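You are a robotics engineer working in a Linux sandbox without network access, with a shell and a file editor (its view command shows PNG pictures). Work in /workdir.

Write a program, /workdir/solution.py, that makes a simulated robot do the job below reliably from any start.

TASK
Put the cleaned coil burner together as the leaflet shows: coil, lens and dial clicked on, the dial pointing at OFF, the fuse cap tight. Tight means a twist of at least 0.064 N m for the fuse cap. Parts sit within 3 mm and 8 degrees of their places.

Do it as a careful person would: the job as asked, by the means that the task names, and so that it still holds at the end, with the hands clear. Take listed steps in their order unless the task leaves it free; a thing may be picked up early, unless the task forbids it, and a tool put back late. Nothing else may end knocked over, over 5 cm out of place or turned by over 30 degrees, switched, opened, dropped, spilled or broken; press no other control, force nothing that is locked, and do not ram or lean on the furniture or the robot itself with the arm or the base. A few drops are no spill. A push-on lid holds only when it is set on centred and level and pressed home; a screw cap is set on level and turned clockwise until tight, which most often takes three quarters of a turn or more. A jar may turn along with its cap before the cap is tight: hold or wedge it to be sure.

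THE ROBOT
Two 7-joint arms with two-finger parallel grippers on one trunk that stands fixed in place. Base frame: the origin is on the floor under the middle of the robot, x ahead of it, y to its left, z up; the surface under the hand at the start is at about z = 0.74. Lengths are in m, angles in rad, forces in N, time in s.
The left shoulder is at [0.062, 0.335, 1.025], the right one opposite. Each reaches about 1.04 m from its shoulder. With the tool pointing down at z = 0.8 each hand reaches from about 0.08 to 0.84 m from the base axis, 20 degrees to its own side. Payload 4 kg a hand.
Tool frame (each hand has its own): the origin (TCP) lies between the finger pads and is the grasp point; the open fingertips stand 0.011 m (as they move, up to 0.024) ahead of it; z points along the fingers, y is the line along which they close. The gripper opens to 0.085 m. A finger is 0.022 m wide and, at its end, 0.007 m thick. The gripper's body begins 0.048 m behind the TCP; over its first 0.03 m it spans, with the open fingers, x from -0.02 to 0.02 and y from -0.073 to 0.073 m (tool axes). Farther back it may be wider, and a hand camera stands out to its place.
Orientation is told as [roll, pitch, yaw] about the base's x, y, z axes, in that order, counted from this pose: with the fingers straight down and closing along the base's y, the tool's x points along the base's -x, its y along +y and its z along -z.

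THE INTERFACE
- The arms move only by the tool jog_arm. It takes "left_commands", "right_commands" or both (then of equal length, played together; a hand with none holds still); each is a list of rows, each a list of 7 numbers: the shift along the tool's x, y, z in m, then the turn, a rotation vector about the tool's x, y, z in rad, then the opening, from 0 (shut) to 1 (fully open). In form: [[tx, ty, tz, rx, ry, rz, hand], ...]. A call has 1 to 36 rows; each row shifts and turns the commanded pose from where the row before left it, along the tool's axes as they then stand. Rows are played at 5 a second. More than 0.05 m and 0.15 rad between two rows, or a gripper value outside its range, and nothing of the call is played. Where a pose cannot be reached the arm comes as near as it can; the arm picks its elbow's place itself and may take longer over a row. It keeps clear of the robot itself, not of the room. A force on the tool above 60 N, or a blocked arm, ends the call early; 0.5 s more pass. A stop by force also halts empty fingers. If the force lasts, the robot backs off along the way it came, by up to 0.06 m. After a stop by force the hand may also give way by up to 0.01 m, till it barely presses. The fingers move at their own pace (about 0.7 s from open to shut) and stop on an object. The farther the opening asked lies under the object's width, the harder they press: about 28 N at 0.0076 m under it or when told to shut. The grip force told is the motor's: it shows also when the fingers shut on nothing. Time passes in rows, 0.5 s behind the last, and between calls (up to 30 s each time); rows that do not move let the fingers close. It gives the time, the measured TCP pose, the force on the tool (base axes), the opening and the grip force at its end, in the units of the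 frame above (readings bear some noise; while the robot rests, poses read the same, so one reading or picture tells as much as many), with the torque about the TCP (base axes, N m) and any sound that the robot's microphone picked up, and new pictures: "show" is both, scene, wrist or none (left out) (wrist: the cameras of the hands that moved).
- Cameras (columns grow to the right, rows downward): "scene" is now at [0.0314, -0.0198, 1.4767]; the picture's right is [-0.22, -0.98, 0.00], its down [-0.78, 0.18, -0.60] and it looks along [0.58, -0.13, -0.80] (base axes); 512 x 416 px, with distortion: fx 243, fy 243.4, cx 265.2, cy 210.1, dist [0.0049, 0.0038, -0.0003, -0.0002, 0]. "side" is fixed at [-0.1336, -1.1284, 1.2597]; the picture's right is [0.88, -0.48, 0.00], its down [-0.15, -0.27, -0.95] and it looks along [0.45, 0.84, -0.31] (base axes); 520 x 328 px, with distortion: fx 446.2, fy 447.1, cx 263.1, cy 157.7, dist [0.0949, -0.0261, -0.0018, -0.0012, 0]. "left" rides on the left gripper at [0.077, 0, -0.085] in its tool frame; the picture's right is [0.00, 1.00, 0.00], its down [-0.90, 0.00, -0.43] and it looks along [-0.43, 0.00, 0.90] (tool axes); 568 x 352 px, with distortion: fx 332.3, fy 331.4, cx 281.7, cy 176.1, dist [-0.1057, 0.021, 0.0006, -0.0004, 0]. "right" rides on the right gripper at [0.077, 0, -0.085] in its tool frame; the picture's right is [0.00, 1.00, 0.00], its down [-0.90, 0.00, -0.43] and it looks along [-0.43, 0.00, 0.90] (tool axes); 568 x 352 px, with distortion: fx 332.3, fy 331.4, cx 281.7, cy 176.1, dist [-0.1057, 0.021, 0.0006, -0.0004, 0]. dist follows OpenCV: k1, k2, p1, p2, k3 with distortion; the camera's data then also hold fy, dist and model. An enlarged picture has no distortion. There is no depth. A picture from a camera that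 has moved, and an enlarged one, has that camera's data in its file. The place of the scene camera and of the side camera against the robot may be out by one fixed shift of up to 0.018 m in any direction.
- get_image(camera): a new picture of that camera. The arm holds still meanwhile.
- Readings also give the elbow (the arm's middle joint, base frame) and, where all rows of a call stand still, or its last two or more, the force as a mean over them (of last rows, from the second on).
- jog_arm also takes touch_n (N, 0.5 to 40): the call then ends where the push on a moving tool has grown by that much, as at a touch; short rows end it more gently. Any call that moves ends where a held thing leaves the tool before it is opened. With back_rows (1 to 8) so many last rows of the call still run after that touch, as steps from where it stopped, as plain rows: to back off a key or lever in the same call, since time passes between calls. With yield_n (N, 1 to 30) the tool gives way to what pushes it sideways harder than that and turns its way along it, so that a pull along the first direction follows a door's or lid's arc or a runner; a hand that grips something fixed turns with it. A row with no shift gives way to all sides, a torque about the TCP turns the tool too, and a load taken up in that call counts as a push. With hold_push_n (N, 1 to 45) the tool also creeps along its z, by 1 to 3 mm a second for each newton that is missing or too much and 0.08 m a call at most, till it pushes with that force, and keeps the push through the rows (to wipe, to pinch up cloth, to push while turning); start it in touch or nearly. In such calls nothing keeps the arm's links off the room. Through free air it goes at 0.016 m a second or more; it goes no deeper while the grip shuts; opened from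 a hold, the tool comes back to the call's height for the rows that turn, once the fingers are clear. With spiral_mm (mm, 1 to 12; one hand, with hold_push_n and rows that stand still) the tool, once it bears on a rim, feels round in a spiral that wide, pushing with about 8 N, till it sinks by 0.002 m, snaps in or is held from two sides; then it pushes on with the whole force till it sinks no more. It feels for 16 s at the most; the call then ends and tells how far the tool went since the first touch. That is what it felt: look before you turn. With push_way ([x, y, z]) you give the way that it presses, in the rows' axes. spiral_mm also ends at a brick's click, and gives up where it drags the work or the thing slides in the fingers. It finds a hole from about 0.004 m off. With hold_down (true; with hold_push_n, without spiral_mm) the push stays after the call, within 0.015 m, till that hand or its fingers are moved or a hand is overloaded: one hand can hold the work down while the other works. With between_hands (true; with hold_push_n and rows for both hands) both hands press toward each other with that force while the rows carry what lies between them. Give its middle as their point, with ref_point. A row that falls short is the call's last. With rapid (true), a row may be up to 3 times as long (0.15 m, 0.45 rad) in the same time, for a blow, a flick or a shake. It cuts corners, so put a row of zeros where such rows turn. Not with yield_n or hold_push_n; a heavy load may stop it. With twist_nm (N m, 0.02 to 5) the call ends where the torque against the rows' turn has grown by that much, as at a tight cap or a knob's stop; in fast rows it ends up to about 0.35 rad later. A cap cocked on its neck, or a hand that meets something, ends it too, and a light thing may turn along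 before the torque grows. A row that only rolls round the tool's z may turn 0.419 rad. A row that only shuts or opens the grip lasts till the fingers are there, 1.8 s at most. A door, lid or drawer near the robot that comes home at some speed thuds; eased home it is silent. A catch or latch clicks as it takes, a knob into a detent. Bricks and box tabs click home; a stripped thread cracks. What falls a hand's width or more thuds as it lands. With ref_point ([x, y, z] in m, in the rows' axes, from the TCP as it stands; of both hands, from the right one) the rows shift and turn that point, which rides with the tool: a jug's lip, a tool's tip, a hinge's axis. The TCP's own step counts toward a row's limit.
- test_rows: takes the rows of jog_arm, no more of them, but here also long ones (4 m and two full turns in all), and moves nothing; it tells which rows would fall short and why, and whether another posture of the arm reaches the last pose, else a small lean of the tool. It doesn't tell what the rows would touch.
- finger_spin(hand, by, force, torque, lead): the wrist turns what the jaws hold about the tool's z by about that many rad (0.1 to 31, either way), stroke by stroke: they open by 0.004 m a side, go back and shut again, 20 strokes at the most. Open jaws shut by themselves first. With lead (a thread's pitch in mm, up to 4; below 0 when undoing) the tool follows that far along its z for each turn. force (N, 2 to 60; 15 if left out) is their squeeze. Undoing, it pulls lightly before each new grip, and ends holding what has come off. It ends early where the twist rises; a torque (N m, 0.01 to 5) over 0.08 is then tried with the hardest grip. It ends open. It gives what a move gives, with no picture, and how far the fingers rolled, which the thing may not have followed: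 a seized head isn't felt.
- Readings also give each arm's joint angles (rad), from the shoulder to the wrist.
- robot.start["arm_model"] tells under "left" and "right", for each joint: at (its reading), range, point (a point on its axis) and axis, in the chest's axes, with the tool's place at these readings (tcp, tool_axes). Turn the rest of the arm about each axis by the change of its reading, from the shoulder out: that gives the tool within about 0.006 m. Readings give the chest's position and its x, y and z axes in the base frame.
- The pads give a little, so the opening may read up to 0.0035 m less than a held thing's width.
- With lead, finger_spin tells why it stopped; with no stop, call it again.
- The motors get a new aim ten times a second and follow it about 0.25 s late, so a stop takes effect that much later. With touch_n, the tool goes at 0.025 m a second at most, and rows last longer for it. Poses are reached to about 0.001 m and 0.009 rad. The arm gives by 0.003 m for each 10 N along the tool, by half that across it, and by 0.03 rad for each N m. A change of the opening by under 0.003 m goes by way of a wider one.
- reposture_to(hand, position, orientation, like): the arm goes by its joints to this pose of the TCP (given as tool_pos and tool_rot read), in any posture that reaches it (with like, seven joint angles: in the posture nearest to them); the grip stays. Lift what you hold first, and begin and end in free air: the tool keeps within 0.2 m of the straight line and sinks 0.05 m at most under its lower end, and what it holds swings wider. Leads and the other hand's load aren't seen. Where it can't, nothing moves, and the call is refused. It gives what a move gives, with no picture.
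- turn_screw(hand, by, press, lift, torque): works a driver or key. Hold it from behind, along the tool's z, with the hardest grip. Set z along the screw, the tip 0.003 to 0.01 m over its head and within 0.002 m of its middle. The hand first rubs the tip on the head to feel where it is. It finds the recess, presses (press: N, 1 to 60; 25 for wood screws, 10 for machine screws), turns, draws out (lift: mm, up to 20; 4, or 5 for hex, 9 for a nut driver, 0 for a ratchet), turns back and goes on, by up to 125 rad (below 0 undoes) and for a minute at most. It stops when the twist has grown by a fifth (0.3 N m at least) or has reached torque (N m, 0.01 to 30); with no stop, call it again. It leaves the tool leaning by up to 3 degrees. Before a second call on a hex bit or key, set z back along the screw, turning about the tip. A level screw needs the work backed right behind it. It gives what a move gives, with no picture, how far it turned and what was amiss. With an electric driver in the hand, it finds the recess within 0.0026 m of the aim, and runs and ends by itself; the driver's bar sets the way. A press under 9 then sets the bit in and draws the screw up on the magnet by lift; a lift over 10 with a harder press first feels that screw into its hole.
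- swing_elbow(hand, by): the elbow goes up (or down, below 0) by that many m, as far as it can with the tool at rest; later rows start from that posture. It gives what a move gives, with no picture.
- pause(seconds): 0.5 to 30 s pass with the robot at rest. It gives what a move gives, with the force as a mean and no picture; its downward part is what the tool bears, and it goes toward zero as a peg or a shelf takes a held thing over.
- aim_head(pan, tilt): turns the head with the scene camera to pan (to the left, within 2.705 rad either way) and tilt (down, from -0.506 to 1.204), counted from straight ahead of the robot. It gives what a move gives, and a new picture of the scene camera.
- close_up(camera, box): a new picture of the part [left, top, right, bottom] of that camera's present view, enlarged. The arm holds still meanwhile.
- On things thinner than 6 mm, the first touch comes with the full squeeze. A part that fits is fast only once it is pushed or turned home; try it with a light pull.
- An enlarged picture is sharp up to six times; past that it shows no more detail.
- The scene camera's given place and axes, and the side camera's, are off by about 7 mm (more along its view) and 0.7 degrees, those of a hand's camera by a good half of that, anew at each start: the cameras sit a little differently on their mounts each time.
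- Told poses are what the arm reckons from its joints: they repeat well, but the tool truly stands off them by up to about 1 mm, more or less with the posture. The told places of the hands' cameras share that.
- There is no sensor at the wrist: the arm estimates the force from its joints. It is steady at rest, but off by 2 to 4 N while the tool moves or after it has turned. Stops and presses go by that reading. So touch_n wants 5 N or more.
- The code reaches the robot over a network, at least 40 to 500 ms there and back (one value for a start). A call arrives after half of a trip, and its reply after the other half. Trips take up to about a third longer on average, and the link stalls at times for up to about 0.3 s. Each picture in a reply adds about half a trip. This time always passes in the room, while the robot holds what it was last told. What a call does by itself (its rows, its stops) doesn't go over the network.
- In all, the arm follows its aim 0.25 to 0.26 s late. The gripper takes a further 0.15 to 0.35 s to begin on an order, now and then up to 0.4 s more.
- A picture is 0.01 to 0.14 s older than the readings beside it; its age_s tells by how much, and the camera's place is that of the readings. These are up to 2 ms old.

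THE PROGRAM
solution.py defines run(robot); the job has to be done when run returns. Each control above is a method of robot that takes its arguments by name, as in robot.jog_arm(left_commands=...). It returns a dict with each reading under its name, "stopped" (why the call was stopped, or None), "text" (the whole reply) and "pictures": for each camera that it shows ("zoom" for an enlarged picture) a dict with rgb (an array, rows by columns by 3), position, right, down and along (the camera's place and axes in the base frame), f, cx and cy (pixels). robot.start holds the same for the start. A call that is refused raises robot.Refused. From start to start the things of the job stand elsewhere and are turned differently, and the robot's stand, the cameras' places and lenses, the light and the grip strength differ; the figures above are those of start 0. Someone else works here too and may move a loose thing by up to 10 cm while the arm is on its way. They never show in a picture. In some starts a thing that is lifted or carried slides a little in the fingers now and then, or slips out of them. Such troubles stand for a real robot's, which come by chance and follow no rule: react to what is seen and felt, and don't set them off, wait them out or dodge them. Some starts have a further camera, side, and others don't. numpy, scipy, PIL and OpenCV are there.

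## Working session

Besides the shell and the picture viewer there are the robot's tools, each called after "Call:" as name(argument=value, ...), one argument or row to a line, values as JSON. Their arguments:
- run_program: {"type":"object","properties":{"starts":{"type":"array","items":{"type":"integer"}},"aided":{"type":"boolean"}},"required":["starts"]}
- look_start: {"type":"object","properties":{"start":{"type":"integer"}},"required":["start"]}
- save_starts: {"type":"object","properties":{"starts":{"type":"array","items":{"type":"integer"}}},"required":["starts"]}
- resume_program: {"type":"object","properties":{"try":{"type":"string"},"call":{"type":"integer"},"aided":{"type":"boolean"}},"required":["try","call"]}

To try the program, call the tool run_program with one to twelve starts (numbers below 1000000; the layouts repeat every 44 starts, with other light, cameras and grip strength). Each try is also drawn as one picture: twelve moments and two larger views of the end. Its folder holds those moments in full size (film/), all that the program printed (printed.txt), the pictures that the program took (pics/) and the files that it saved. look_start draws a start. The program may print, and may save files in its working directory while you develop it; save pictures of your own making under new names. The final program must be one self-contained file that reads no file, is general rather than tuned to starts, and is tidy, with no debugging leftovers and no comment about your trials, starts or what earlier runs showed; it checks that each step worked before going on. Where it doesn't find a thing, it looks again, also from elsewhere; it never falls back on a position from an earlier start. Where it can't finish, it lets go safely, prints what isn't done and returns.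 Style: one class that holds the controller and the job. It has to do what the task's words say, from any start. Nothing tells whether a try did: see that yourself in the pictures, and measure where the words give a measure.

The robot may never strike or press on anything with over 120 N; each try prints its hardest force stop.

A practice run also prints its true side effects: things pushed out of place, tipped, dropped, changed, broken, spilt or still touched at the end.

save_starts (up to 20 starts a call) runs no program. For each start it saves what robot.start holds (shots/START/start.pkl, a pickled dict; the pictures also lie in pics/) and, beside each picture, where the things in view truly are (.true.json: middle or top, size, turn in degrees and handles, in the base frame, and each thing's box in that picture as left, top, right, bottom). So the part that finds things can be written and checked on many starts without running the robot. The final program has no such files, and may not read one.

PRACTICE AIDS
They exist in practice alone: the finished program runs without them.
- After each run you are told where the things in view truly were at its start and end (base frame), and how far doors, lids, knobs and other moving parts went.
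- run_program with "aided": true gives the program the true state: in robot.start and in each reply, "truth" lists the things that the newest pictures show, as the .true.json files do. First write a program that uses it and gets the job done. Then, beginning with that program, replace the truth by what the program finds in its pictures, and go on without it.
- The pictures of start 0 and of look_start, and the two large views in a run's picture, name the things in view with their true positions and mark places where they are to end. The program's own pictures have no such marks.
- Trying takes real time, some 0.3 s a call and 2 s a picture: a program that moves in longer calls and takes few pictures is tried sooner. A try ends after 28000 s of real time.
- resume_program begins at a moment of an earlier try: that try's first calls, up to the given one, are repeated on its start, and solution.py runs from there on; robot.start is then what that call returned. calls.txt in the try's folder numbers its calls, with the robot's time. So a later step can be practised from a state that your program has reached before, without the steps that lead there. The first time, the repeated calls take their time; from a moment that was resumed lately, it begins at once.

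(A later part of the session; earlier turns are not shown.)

View /workdir/v/a.png

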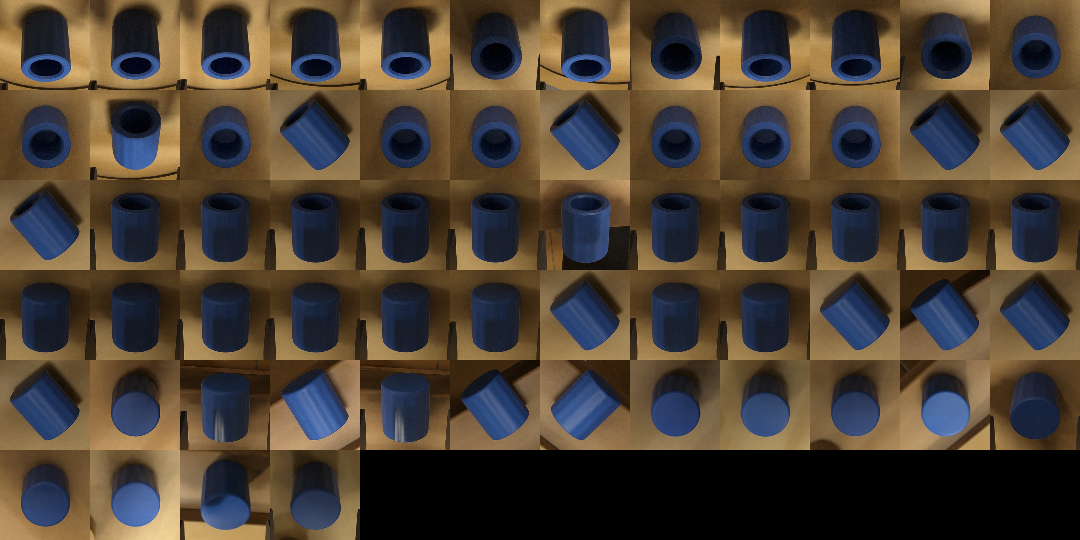

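```bash
cd /workdir && wc src/*.py && cat src/a_geom.py src/b_parts.py src/c_vision.py
```

```text
  168   788  5655 src/a_geom.py
  173  1178  8961 src/b_parts.py
  297  1917 14513 src/c_vision.py
  150  1050  7544 src/c_zarm.py
  276  1523 13689 src/d_robot.py
  371  2254 19598 src/e_job.py
 1435  8710 69960 total
"""Assembles the coil burner in the leaflet's order with a two-armed robot.

Everything is located by matching measured outline models to the cameras'
pictures. Poses are 4 x 4 matrices; shapes are written in mm, the rest in m.
"""
from itertools import product
from types import SimpleNamespace

import cv2
import numpy as np
from scipy.spatial.transform import Rotation

MM = 0.001
DEG = np.pi / 180
X, Y, Z = np.eye(3)


# ---------------------------------------------------------------- geometry

def unit(v):
    return v / (np.linalg.norm(v, axis=-1, keepdims=True) + 1e-12)


def dot(a, b):
    return np.sum(a * b, axis=-1)


def wrap(angle):
    return (angle + np.pi) % (2 * np.pi) - np.pi


def frame(rotation=np.eye(3), origin=(0, 0, 0)):
    pose = np.eye(4)
    pose[:3, :3], pose[:3, 3] = rotation, origin
    return pose


def shift(vector):
    return frame(origin=vector)


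def turn(vector):
    return frame(Rotation.from_rotvec(vector).as_matrix())


def inverse(pose):
    return frame(pose[:3, :3].T, -pose[:3, :3].T @ pose[:3, 3])


def carry(pose, points):
    return np.asarray(points) @ pose[:3, :3].T + pose[:3, 3]


def nudged(pose, change):
    """The pose shifted by change[:3] and turned about its origin by change[3:]."""
    return frame(turn(change[3:])[:3, :3] @ pose[:3, :3], pose[:3, 3] + change[:3])


def change_between(start, end):
    spin = Rotation.from_matrix(end[:3, :3] @ start[:3, :3].T).as_rotvec()
    return np.r_[end[:3, 3] - start[:3, 3], spin]


def heading(pose):
    return np.arctan2(pose[1, 0], pose[0, 0])


def tilt(pose):
    return np.arccos(np.clip(pose[2, 2], -1, 1))


def tilted_to(pose, angle, pivot):
    """The pose turned the shortest way about one of its own points until its tilt is the angle."""
    axis = unit(np.cross(pose[:3, 2], Z) + 1e-9 * X)
    return nudged(pose @ shift(pivot), np.r_[0, 0, 0, axis * (tilt(pose) - angle)]) @ shift(-pivot)


def bearing(angle):
    return np.stack([np.cos(angle), np.sin(angle), np.zeros_like(angle)], axis=-1)


def around(count):
    return np.arange(count) * 2 * np.pi / count


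# ---------------------------------------------------------- outline models
#
# A model is an array of edge samples. Each holds its point, its direction
# (anticlockwise round its own face), the normals of its own and of the
# neighbouring face, the way the colour differs on its inside, the radius by
# which the edge is rounded, and whether it counts only as a silhouette.

ANY, BRIGHT, DARK, RED, COOL = 0 * X, X, -X, Y, -Z


def samples(point, along, face, neighbour, cue=ANY, rounding=0.0, silhouette=False):
    columns = [point * MM, along, face, neighbour, cue]
    columns = [np.broadcast_to(c, point.shape) for c in columns]
    extra = np.tile([rounding * MM, silhouette], (len(point), 1))
    return np.hstack(columns + [extra])


def circle(radius, centre, cue=ANY, hole=False):
    """The outer edge of a level face, or the edge of a hole in it."""
    out = bearing(around(int(24 + 1.5 * radius)))
    along = np.cross(Z, out) * (-1 if hole else 1)
    return samples(np.add(centre, radius * out), along, Z, Z, cue)


def seam(radius, z):
    """A line round the side of an upright cylinder."""
    out = bearing(around(48))
    return samples(radius * out + z * Z, np.cross(Z, out), out, out)


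def cylinder(radius, low, high, cue=ANY, rounding=0.0, at=(0, 0), foot=True):
    """The silhouette of an upright cylinder whose top edge is rounded."""
    base = np.array([*at, 0.0])
    out = bearing(around(48))
    edges = [samples(base + (radius - rounding) * out + (high - rounding) * Z,
                     np.cross(Z, out), Z, out, cue, rounding, True)]
    if foot:
        edges.append(samples(base + radius * out + low * Z, np.cross(out, Z), -Z, out, cue, 0, True))
    angle, half = around(40), np.pi / 40
    for z in np.linspace(low, high, 9)[1:-1]:
        edges.append(samples(base + radius * bearing(angle) + z * Z, Z,
                             bearing(angle - half), bearing(angle + half), cue, 0, True))
    return np.vstack(edges)


def line(start, end, face=Z, neighbour=None, cue=ANY, rounding=0.0, silhouette=False, pitch=3.0):
    span = np.subtract(end, start, dtype=float)
    count = max(3, int(np.linalg.norm(span) / pitch))
    points = start + np.linspace(0, 1, count + 2)[1:-1, None] * span
    return samples(points, unit(span), face, face if neighbour is None else neighbour,
                   cue, rounding, silhouette)


def rectangle(x0, x1, y0, y1, z, cue=ANY, pitch=3.0):
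    corners = [(x0, y0, z), (x1, y0, z), (x1, y1, z), (x0, y1, z)]
    return np.vstack([line(corners[i - 1], corners[i], cue=cue, pitch=pitch) for i in range(4)])


def block(x0, x1, y0, y1, low, high, cue=ANY, rounding=0.0, pitch=3.0):
    """The top and upright edges of a rounded block, where they are its silhouette."""
    r = rounding
    corners = np.array([(x0 + r, y0 + r, 0), (x1 - r, y0 + r, 0), (x1 - r, y1 - r, 0), (x0 + r, y1 - r, 0)])
    sides = [-X, -Y, X, Y]
    top = corners + (high - r) * Z
    edges = []
    for i in range(4):
        edges.append(line(top[i - 1], top[i], Z, sides[i], cue, r, True, pitch))
        edges.append(line(corners[i - 1] + low * Z, top[i - 1], sides[i - 1], sides[i], cue, r, True, pitch))
    return np.vstack(edges)


def tube(path, radius, cue=ANY):
    along = unit(np.gradient(path, axis=0))
    return np.vstack([samples(path, way * along, Z, -Z, cue, radius, True) for way in (1, -1)])


def placed(model, pose):
    moved = model.copy()
    moved[:, :12] = (model[:, :12].reshape(-1, 3) @ pose[:3, :3].T).reshape(-1, 12)
    moved[:, :3] += pose[:3, 3]
    return moved


# ------------------------------------------------------ the things' shapes
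#
# Each thing's origin lies in its underside, and its axes are the burner's when
# it is in place: x from the controls to the back, y to the left.

def lettering():
    """Straight strokes and round letters of LO, HI, OFF, HOT and FUSE."""
    strokes = [(-78.2, -71.6, -21.95, -20.4), (-78.2, -71.6, -26.15, -24.6), (-78.2, -71.6, -28.8, -27.2),
               (-78.25, -71.7, 29.3, 30.85), (-78.25, -77.1, 25.9, 30.85), (-99.55, -94.4, 0.2, 1.4),
               (-99.55, -94.4, -4.3, -3.1), (-95.4, -94.4, -2.4, 1.4), (-95.4, -94.4, -7.0, -3.1),
               (-96.55, -91.75, 59.95, 61.15), (-96.55, -91.75, 56.95, 58.1), (-92.7, -91.75, 47.0, 51.15),
               (-96.05, -92.05, -47.75, -46.75), (-92.8, -92.05, -49.7, -46.75),
               (-96.05, -92.05, -58.75, -57.85), (-92.75, -92.05, -60.9, -57.85), (-96.1, -95.35, -61.0, -57.85)]
    rounds = [(-75.0, 22.1, 3.4), (-97.0, 4.7, 2.65), (-94.15, 53.85, 2.45)]
    return np.vstack([rectangle(*stroke, 50.25, BRIGHT) for stroke in strokes]
                     + [circle(r, (x, y, 50.25), BRIGHT) for x, y, r in rounds])


def housing():
    top = block(-104, 104, -80, 80, 40, 50.2, DARK, 4.9, pitch=5)
    return top[top[:, 5] == 0]


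def spiral():
    turns = np.linspace(0.06, 1.98, 110)
    path = bearing(2 * np.pi * turns - np.pi / 2) * (33.85 + 9 * turns)[:, None] + 14.4 * Z
    return tube(path, 3.35, DARK)


def disc(radius, z, at=(0, 0), inner=0):
    """Points that cover a level disc or band."""
    radii = np.linspace(inner, radius, int((radius - inner) / 4) + 2)
    return np.vstack([r * bearing(around(int(1.6 * r) + 1)) + [*at, z] for r in radii]) * MM


def sheet(x0, x1, y0, y1, z):
    """Points that cover a level rectangle."""
    xs, ys = (np.linspace(a, b, int((b - a) / 4) + 2) for a, b in ((x0, x1), (y0, y1)))
    return np.array([(x, y, z) for x in xs for y in ys]) * MM


def band(radius, *heights):
    """Points round the side of an upright cylinder."""
    return np.vstack([radius * bearing(around(10)) + z * Z for z in heights]) * MM


def thing(name, model, tint, patch, top, **more):
    """Describes a thing by its edges, its tint, a patch that shows the tint, and its upper side.

    sketch, whole, fitted: the edges to search by, those seen in the hand, and those seen in place.
    headings: how many to try in a search. bore, mark: the edges that tell how a round part lies.
    """
    model = np.vstack(model)
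    body = np.vstack([top * [1, 1, share] for share in (1, 0.5, 0)])
    middle = (body.min(axis=0) + body.max(axis=0)) / 2
    traits = dict(sketch=model, whole=model, fitted=model, headings=1, rolls=False, bore=None, mark=None)
    return SimpleNamespace(name=name, model=model, tint=tint, patch=patch, body=body, middle=middle,
                           size=np.linalg.norm(body - middle, axis=1).max(), height=body[:, 2].max(),
                           **{**traits, **more})


def end_over_end(height):
    return shift(Z * height) @ turn(X * np.pi)


WELL, SHAFT, LAMP, HOLDER = (24, 0), (-77, 0), (-77, 54), (-77, -54)
DECK = sheet(-104, 104, -80, 80, 50)
PEDESTAL = circle(17.95, (*WELL, 48.2), BRIGHT)
BULB = circle(5.05, (*LAMP, 56.95), BRIGHT)
HANDLE = block(-19.9, 19.9, -9.9, 9.9, 0, 23.8, ANY, 1.6, pitch=1.5)
KNOB = np.vstack([cylinder(16, 0, 19.3, ANY, 0.9), circle(15.95, 18.8 * Z, BRIGHT)])
POINTER = rectangle(-15.45, -1.95, -1.2, 1.2, 19.7, RED, 1)
FUSE_END = np.vstack([cylinder(3.18, 26.6, 31.6, ANY, 0.35, foot=False), cylinder(2.9, 15, 26.6)[96:],
                      circle(2.6, 32 * Z), seam(3.1, 26.2)])
FUSE_STAND = np.vstack([circle(11.05, 14 * Z), circle(4.75, 14 * Z, DARK)])

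BURNER = thing("burner",
               [housing(), lettering(), PEDESTAL, BULB, circle(3.0, (*SHAFT, 61.9), BRIGHT),
                circle(3.7, (*HOLDER, 66.45), DARK)],
               "grey", sheet(-100, 100, -76, 76, 50)[::37],
               np.vstack([DECK[np.linalg.norm(DECK[:, :2] / MM - WELL, axis=1) > 57], disc(59, 56, WELL, 57),
                          disc(3, 63, SHAFT), disc(5, 59, LAMP), disc(7, 68, HOLDER)]),
               sketch=np.vstack([rectangle(-103, 103, -79, 79, 49, DARK, 6), PEDESTAL, BULB]), headings=60)
BOWL = thing("drip bowl",
             [circle(55.55, 18 * Z), circle(52.4, 18 * Z), circle(25, 19.1 * Z), circle(21, 19.1 * Z)],
             "grey", disc(48, 18, inner=30)[::9], disc(55.5, 19, inner=21))
RING = thing("trim ring", [circle(70.1, 11 * Z), circle(60.9, 11 * Z)],
             "grey", disc(67, 11, inner=64)[::5], disc(73, 11, inner=61))
COIL = thing("heating coil", [spiral(), rectangle(-9.8, 9.8, -14.8, 14.8, 17, BRIGHT, 1.2)],
             "grey", np.vstack([spiral()[:110:4, :3], sheet(-6, 6, -8, 11, 17)]),
             np.vstack([disc(55, 18, inner=31), sheet(-10, 10, -15, 15, 17)]), headings=24)
TRAY = thing("crumb tray",
             [rectangle(-34.65, 34.65, 10.2, 123.4, 8.2), rectangle(-32.55, 32.55, 12.55, 121.6, 8.2, pitch=6), HANDLE],
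             "grey", sheet(-28, 28, 18, 116, 8)[::11],
             np.vstack([sheet(-35, 35, 10, 124, 9), sheet(-20, 20, -10, 10, 24)]), headings=60, fitted=HANDLE,
             sketch=np.vstack([rectangle(-34, 34, 11, 123, 8, pitch=4), rectangle(-19, 19, -9, 9, 23, DARK, 2.5)]))
DIAL = thing("heat dial", [KNOB, POINTER], "grey", np.vstack([disc(12, 19, inner=6), band(14, 3, 12)]),
             disc(16, 19.5), sketch=KNOB, rolls=True, bore=circle(3.3, 0 * Z), mark=sheet(-13, -4, -0.6, 0.6, 19.7))
LENS = thing("lamp lens", [cylinder(8.45, 0, 14.45, RED, 1.9)], "red", band(5, 4, 8, 12),
             disc(8.5, 14.5), rolls=True, bore=circle(5.4, 0 * Z))
FUSE = thing("fuse", [FUSE_END, FUSE_STAND], "grey", band(1.2, 0.5, 31.5), disc(3.2, 32), rolls=True, fitted=FUSE_END,
             whole=np.vstack([FUSE_END, placed(FUSE_END, end_over_end(32 * MM))]))
CAP = thing("fuse cap", [cylinder(11.6, 0, 26.9, COOL, 2.3)], "blue", np.vstack([disc(6, 25), band(10, 1, 9, 17)]),
            disc(11.6, 27), rolls=True, bore=circle(7.5, 0 * Z))


def resting_poses(part, askew):
    """The ways a part may lie with its middle over the origin; askew adds those leaning on an edge."""
    poses = [turn(Z * angle) for angle in around(part.headings)]
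    if askew:
        poses += [turn(bearing(way) * lean) @ pose
                  for pose in poses for way in around(8) for lean in ((0.5,) if part.rolls else (0.22, 0.45))]
    if part.rolls:
        poses += [turn(bearing(way / 2) * np.pi / 2) for way in around(16)]
    return [shift(-np.r_[carry(pose, part.middle)[:2], lowest(part, pose)]) @ pose for pose in poses]


def apart(part, pose, other):
    return np.linalg.norm(carry(pose, part.middle) - carry(other, part.middle))


def lowest(part, pose):
    return carry(pose, part.body)[:, 2].min()


def upright(pose):
    return tilt(pose) < 50 * DEG


# -------------------------------------------------------------- the gripper

FULL_OPENING = 0.085
DOWNWARD = frame(np.diag([-1.0, 1.0, -1.0]))
CAMERA_MOUNT = frame(Rotation.from_matrix([[0.0015, -0.9027, -0.4303], [1, 0.0013, 0.0007],
                                           [0, -0.4303, 0.9027]]).as_matrix(), (0.0768, 0, -0.0845))
HAND_BOXES = np.array([[(-20, -73, -80), (20, 73, -48)], [(-42, -46, -330), (42, 46, -80)],
                       [(45, -25, -120), (103, 25, -70)]]) * MM


def tip_reach(opening):
    """How far the fingertips stand ahead of the TCP; they swing on 57 mm links."""
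    return np.sqrt(0.057 ** 2 - (opening / 2 - 0.0059) ** 2) - 0.0327


def finger_model(opening):
    edges = [((11, 6.55, -3.65), (11, 0.5, -3.65), DARK, 0.6), ((6, 0, 0), (-6, 0, 0), DARK, 1),
             ((-11, 0, -6), (-11, 0, -35), DARK, 1.5), ((11, 6.55, -36), (11, 6.55, -6), ANY, 1.5),
             ((11, 1.5, -36), (11, 1.5, -6), ANY, 1.5), ((11, 2, -37.55), (11, 6.5, -37.55), ANY, 0.5),
             ((7, 10.5, -6.6), (7, 8.3, -6.6), DARK, 0.5), ((7, 13.45, -30), (7, 13.45, -20), DARK, 1)]
    fingers = []
    for side in (1, -1):
        lines = [line(*np.multiply([a, b], [1, side, 1])[::side], unit(X - Z), None, cue, pitch=pitch)
                 for a, b, cue, pitch in edges]
        fingers.append(placed(np.vstack(lines), shift([0, side * (opening / 2 + 0.08 * MM), tip_reach(opening)])))
    return np.vstack(fingers)


def finger_boxes(opening):
    """Pads, their backings and the knuckles, as opposite corners in the tool frame."""
    one = np.array([[(-11, 0, -38), (11, 6.6, 0)], [(-7, 0, -38), (7, 13.5, -6.6)],
                    [(-14, 3, -60), (14, 30, -37)]]) * MM + [0, opening / 2, tip_reach(opening)]
    return np.sort(np.concatenate([one, one * [1, -1, 1]]), axis=1)


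def hand_pose(point, yaw, pitch=0.0):
    """The tool over a point; its camera looks along yaw, and more level as pitch falls."""
    return shift(point) @ turn(Z * yaw) @ turn(Y * pitch) @ DOWNWARD


def hand_yaw(pose):
    return np.arctan2(-pose[0, 1], pose[1, 1])


# ------------------------------------------------------------------ vision

LEVEL = np.array([8 * MM, 8 * MM, 8 * MM, 0.001, 0.001, 0.1])
SLIDING = LEVEL * [1, 1, 0.003, 1, 1, 1]
FREE = np.array([8 * MM, 8 * MM, 8 * MM, 0.2, 0.2, 0.2])
SEATED = np.array([MM, MM, 3 * MM, 0.03, 0.03, 0.05])
STIFF = np.array([0.3 * MM, 0.3 * MM, 0.3 * MM, 0.001, 0.001, 0.001])


def make_view(picture, pose):
    """An undistorted picture and its camera's pose.

    blockers (pose, boxes) and mask tell what is hidden; levels are heights at which things may rest.
    """
    rgb = np.asarray(picture["rgb"], np.float32)
    mix = np.array([[1 / 3, 1 / 3, 1 / 3], [0.8, -0.8, 0], [0.4, 0.4, -0.8]], np.float32)
    return SimpleNamespace(rgb=rgb, tones=cv2.GaussianBlur(rgb @ mix.T, (0, 0), 0.9), pose=pose,
                           f=picture["f"], centre=np.array([picture["cx"], picture["cy"]]),
                           blockers=[], levels=[], mask=np.zeros(rgb.shape[:2], np.uint8))


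def project(view, points):
    local = carry(inverse(view.pose), points)
    depth = np.maximum(local[..., 2], 0.005)
    return view.centre + view.f * local[..., :2] / depth[..., None], depth


def sample(image, pixels, border=cv2.BORDER_REPLICATE):
    pixels = np.clip(pixels, -9, 9999).astype(np.float32)
    return cv2.remap(image, pixels[..., 0], pixels[..., 1], cv2.INTER_LINEAR, borderMode=border)


def in_frame(view, pixels):
    return np.all((pixels > 3) & (pixels < np.array(view.rgb.shape[1::-1]) - 4), axis=-1)


def cover(view, points):
    """Masks the part of the picture that a thing with these surface points takes up."""
    pixels, depth = project(view, points)
    near = np.all(np.abs(pixels - view.centre) < view.centre + 80, axis=1)
    for (u, v), radius in zip(pixels[near], view.f * 2.8 * MM / depth[near]):
        cv2.circle(view.mask, (int(u), int(v)), int(radius) + 1, 1, -1)


def in_sight(view, points):
    pixels = project(view, points)[0]
    seen = in_frame(view, pixels)
    seen[seen] = view.mask[tuple(pixels[seen].astype(int).T[::-1])] == 0
    for pose, boxes in view.blockers:
        eye = carry(inverse(pose), view.pose[:3, 3])
        rays = carry(inverse(pose), points) - eye + 1e-12
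        crossings = (boxes[:, :, None] - eye) / rays
        enter, leave = crossings.min(axis=1).max(axis=-1), crossings.max(axis=1).min(axis=-1)
        seen &= ~np.any((enter < leave) & (enter < 0.98) & (leave > 0), axis=0)
    return seen


def outline(model, pose, eye):
    """The edge samples seen from eye: points, directions, outward normals, cues, rows."""
    to_eye = unit(carry(inverse(pose), eye) - model[:, :3])
    own, other = dot(model[:, 6:9], to_eye) > 0, dot(model[:, 9:12], to_eye) > 0
    rim = own != other
    rows = np.flatnonzero(rim | (own & (model[:, 16] == 0)))
    seen = model[rows]
    out = unit(np.cross(seen[:, 3:6], to_eye[rows])) * np.where(own[rows], 1, -1)[:, None]
    bulge = np.where(rim[rows, None], out, unit(seen[:, 6:9] + seen[:, 9:12]))
    rotation = pose[:3, :3].T
    return SimpleNamespace(point=carry(pose, seen[:, :3] + seen[:, 15:16] * bulge),
                           along=seen[:, 3:6] @ rotation, out=out @ rotation,
                           cue=seen[:, 12:15], rows=rows)


def edge_strength(slope, cue):
    """How strong a colour slope is, counting only slopes that agree with the cue."""
    size = np.linalg.norm(slope, axis=-1)
    agreeing = np.clip(-3 * dot(slope, cue), 0, size)
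    return np.where(np.any(cue != 0, axis=-1), agreeing, size)


def match_edges(model, pose, view, reach):
    """Finds the picture's edge within reach of each visible sample of the model."""
    edges = outline(model, pose, view.pose[:3, 3])
    pixel, depth = project(view, edges.point)
    keep = in_sight(view, edges.point)
    if not keep.any():
        return None
    point, pixel, scale = edges.point[keep], pixel[keep], view.f / depth[keep]
    tangent = unit(project(view, point + 1e-5 * edges.along[keep])[0] - pixel)
    normal = tangent[:, ::-1] * [1, -1]
    normal *= np.sign(dot(normal, project(view, point + 1e-5 * edges.out[keep])[0] - pixel))[:, None]
    span = max(3, int(reach * np.median(scale)))
    steps = np.arange(-span - 2, span + 3)
    track = pixel[:, None] + steps[:, None] * normal[:, None]
    profile = sum(sample(view.tones, track + k * tangent[:, None]) for k in (-1.5, 0, 1.5)) / 3
    strength = edge_strength((profile[:, 2:] - profile[:, :-2]) / 2, edges.cue[keep, None])
    before, here, after = strength[:, :-2], strength[:, 1:-1], strength[:, 2:]
    steps = steps[2:-2]
    peaks = (here >= before) & (here > after) & (here > 1.2) & in_frame(view, track[:, 2:-2])
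    merit = peaks * np.sqrt(np.minimum(here, 25)) * np.exp(-0.7 * (steps / span) ** 2)
    best = np.arange(len(point)), merit.argmax(axis=1)
    curve = np.minimum(before[best] - 2 * here[best] + after[best], -1e-6)
    offset = steps[best[1]] + np.clip(0.5 * (before[best] - after[best]) / curve, -1, 1)
    return SimpleNamespace(
        view=view, point=point, pixel=pixel, normal=normal, scale=scale, offset=offset,
        weight=peaks[best] * np.minimum(here[best] / 4, 1), rows=edges.rows[keep])


def fit(model, pose, views, slack, reach=3 * MM, axes=np.eye(3)):
    """Lays the model (or one model for each picture) onto the pictures' edges.

    slack tells how far the pose is expected to be off along and about each of
    the axes. Returns the better pose and the share of the outline that matches.
    """
    anchor = pose
    freedoms = np.kron(np.eye(2), axes) / slack
    stiffness = freedoms @ freedoms.T
    pairs = list(zip(model if isinstance(model, list) else [model] * len(views), views))
    share = 0.0
    for width in np.r_[np.repeat(np.geomspace(reach, 0.5 * MM, 4), 2), 0.5 * MM]:
        matches = [m for m in (match_edges(shape, pose, view, width) for shape, view in pairs) if m]
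        if sum(len(m.point) for m in matches) < 12:
            return pose, 0.0
        slopes = []
        for m in matches:
            pull = np.c_[m.normal, -dot(m.normal, m.pixel - m.view.centre) / m.view.f]
            pull = pull @ m.view.pose[:3, :3].T * m.scale[:, None]
            slopes.append(np.hstack([pull, np.cross(m.point - pose[:3, 3], pull)]))
        slope = np.vstack(slopes)
        offset, weight, scale = (np.concatenate([getattr(m, key) for m in matches])
                                 for key in ("offset", "weight", "scale"))
        spread = np.maximum(0.6, 0.3 * width * scale)
        strayed, change = change_between(anchor, pose), np.zeros(6)
        for softness in (3, 2, 1, 1, 1):
            misfit = (offset - slope @ change) / (softness * spread)
            trust = 0.25 * weight / (spread * (1 + misfit ** 2)) ** 2
            weighted = slope.T * trust
            change = np.linalg.solve(weighted @ slope + stiffness, weighted @ offset - stiffness @ strayed)
        pose = nudged(pose, change)
        close = np.abs(offset - slope @ change) < np.maximum(1.0, 0.3 * MM * scale)
        share = float(np.mean(close * np.minimum(2 * weight, 1)))
    return pose, share


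def tint_level(rgb, tint):
    """From 0 to 1, how clearly colours are red, blue, or greyer than wood."""
    red, green, blue = np.moveaxis(np.log(rgb + 15), -1, 0)
    level = {"red": (red - green - 0.35) / 0.25, "blue": (blue - red - 0.05) / 0.3,
             "grey": (0.45 - np.abs(red - blue - 0.12)) / 0.2}[tint]
    return np.clip(level, 0, 1)


def tint_match(tint, points, view):
    pixels = project(view, points[in_sight(view, points)])[0]
    return float(tint_level(sample(view.rgb, pixels[None]), tint).mean()) if len(pixels) else 0.0


def upper_patch(part, pose):
    points = carry(pose, part.patch)
    return points[points[:, 2] > points[:, 2].max() - 5 * MM] if part.rolls else points


def onto_level(eye, points, level):
    rays = points - eye
    return (eye + rays * (level - eye[2]) / rays[..., 2:])[..., :2]


def evidence_maps(view, corner, level, cell, count):
    """Maps of tints and of edges (by cue and direction; less amid clutter), as seen on a level plane."""
    steps = np.arange(count) * cell
    grid = np.stack([*np.meshgrid(corner[0] + steps, corner[1] + steps), np.full((count, count), level)], -1)
    pixels, depth = project(view, grid)
    blur = max(0.3, 0.45 * cell * view.f / np.median(depth))
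    tones = sample(cv2.GaussianBlur(view.tones, (0, 0), blur), pixels)
    rgb = sample(cv2.GaussianBlur(view.rgb, (0, 0), blur), pixels)
    seen = in_frame(view, pixels).astype(np.float32)
    dx, dy = (cv2.Sobel(tones, -1, *order, scale=1 / 8) for order in ((1, 0), (0, 1)))
    steep = np.sqrt(dot(dx, dx) + dot(dy, dy)) + 1e-3
    maps = {tint: seen * tint_level(rgb, tint) for tint in ("red", "blue", "grey")}

    def evidence(key):
        if key not in maps:
            angle = key[0] * np.pi / 8
            slope = dx * np.float32(np.cos(angle)) + dy * np.float32(np.sin(angle))
            aligned = (edge_strength(slope, np.float32(key[1:])) / steep) ** 8
            edges = cv2.dilate(seen * aligned * steep ** 2 / (steep ** 2 + 16), np.ones((3, 3)))
            maps[key] = edges * (1 - cv2.blur(edges, (25, 25)))
        return maps[key]
    return evidence


def search(part, view, guesses, radius, cell):
    """Slides the part, posed as each guess, within radius; returns (score, pose), best first."""
    eye = view.pose[:3, 3]
    outlines = [outline(part.sketch if upright(guess) else part.whole, guess, eye) for guess in guesses]
    level = np.mean([edges.point[:, 2].mean() for edges in outlines])
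    flat = onto_level(eye, np.vstack([edges.point for edges in outlines]), level)
    reach = int(radius / cell) + 1
    corner = flat.min(axis=0) - (reach + 2) * cell
    span = int(np.ptp(flat, axis=0).max() / cell) + 6
    evidence = evidence_maps(view, corner, level, cell, span + 2 * reach + 1)

    def votes(points, keys):
        cells = np.round((onto_level(eye, points, level) - corner) / cell).astype(int) - reach
        chosen = np.unique(np.linspace(0, len(cells) - 1, 120).astype(int))
        total = np.zeros((2 * reach + 1, 2 * reach + 1), np.float32)
        for i in chosen:
            u, v = np.clip(cells[i], 0, span)
            total += evidence(keys[i])[v:v + len(total), u:u + len(total)]
        return total / len(chosen)

    found = []
    for guess, edges in zip(guesses, outlines):
        here = onto_level(eye, edges.point, level)
        normal = (onto_level(eye, edges.point + 1e-5 * edges.along, level) - here)[:, ::-1] * [1, -1]
        normal *= np.sign(dot(normal, onto_level(eye, edges.point + 1e-5 * edges.out, level) - here))[:, None]
        direction = np.round(np.arctan2(normal[:, 1], normal[:, 0]) * 8 / np.pi) % 16
        score = votes(edges.point, list(map(tuple, np.c_[direction, edges.cue])))
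        if part.tint:
            patch = upper_patch(part, guess)
            score *= 0.4 + 0.6 * votes(patch, [part.tint] * len(patch))
        score = cv2.GaussianBlur(score, (0, 0), 0.6)
        stretch = (edges.point[:, 2].mean() - eye[2]) / (level - eye[2])
        for _ in range(2):
            _, best, _, at = cv2.minMaxLoc(score)
            found.append((best, shift([*(np.array(at) - reach) * cell * stretch, 0]) @ guess))
            cv2.circle(score, at, 12, 0, -1)
    return sorted(found, key=lambda item: -item[0])


def distinct(part, found, count):
    """The best few of the (score, pose) that lie at different places."""
    best = []
    for score, pose in sorted(found, key=lambda item: -item[0]):
        if len(best) < count and all(apart(part, pose, other) > 0.025 for _, other in best):
            best.append((score, pose))
    return best


def facing(part, pose, view):
    """From -1 (the part's underside faces the camera) to 1 (its top does)."""
    return dot(pose[:3, 2], unit(view.pose[:3, 3] - carry(pose, part.middle)))


def orient(part, pose, view):
    """Tells a round part's ends apart by its bore, and finds which way its mark points."""
    if abs(facing(part, pose, view)) > 0.4:
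        flip = end_over_end(part.height)
        pose = pose if facing(part, pose, view) > 0 else pose @ flip
        if part.bore is not None and fit(part.bore, pose @ shift(Z * part.height), [view], STIFF, MM)[1] > 0.6:
            return pose @ flip
    if part.mark is not None:
        spun = [pose @ turn(Z * angle) for angle in around(120)]
        pose = max(spun, key=lambda guess: tint_match("red", carry(guess, part.mark), view))
    return pose


def colour_match(part, pose, view):
    level = tint_match(part.tint, upper_patch(part, pose), view)
    if part.mark is not None and facing(part, pose, view) > 0.4:
        level = min(level, tint_match("red", carry(pose, part.mark), view))
    return min(1, 0.4 + level)


def measure(part, pose, view, reach):
    """Refines a resting part's rough pose; returns it and, from 0 to 1, how sure that is."""
    pose, _ = fit(part.sketch if upright(pose) else part.whole, pose, [view], FREE, reach)
    if part.rolls:
        pose = orient(part, pose, view)
    model = part.model if upright(pose) else part.whole
    pose, share = fit(model, pose, [view], FREE, 1.5 * MM)
    points = outline(model, pose, view.pose[:3, 3]).point
    seen = in_sight(view, points)
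    if not seen.any():
        return pose, 0.0
    flat, slack = tilted_to(pose, np.round(tilt(pose) / (np.pi / 2)) * np.pi / 2, part.middle), LEVEL
    rise = min([level - lowest(part, flat) for level in view.levels], key=abs, default=1)
    if abs(rise) < 0.012:
        ray = points[seen].mean(axis=0) - view.pose[:3, 3]
        flat, slack = shift(ray * rise / ray[2]) @ flat, SLIDING
    flat, flat_share = fit(model, flat, [view], slack, 1.5 * MM)
    pose, share = (flat, flat_share) if flat_share > 0.85 * share else (pose, 0.9 * share)
    return pose, share * min(1, 3 * seen.mean()) * colour_match(part, pose, view)


def recognise(part, guess, view):
    """Tries every way that the part could lie near the guess; returns the best pose and how sure it is."""
    spot = np.r_[carry(guess, part.middle)[:2], lowest(part, guess)]
    cell = min(part.size / 25, 2 * MM)
    best = guess, 0.0
    for askew in (False, True):
        if best[1] < 0.8:
            found = search(part, view, [shift(spot) @ pose for pose in resting_poses(part, askew)], 0.015, cell)
            best = max([best] + [measure(part, pose, view, 2.5 * cell) for _, pose in found[:5]],
                       key=lambda result: result[1])
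    return best
```

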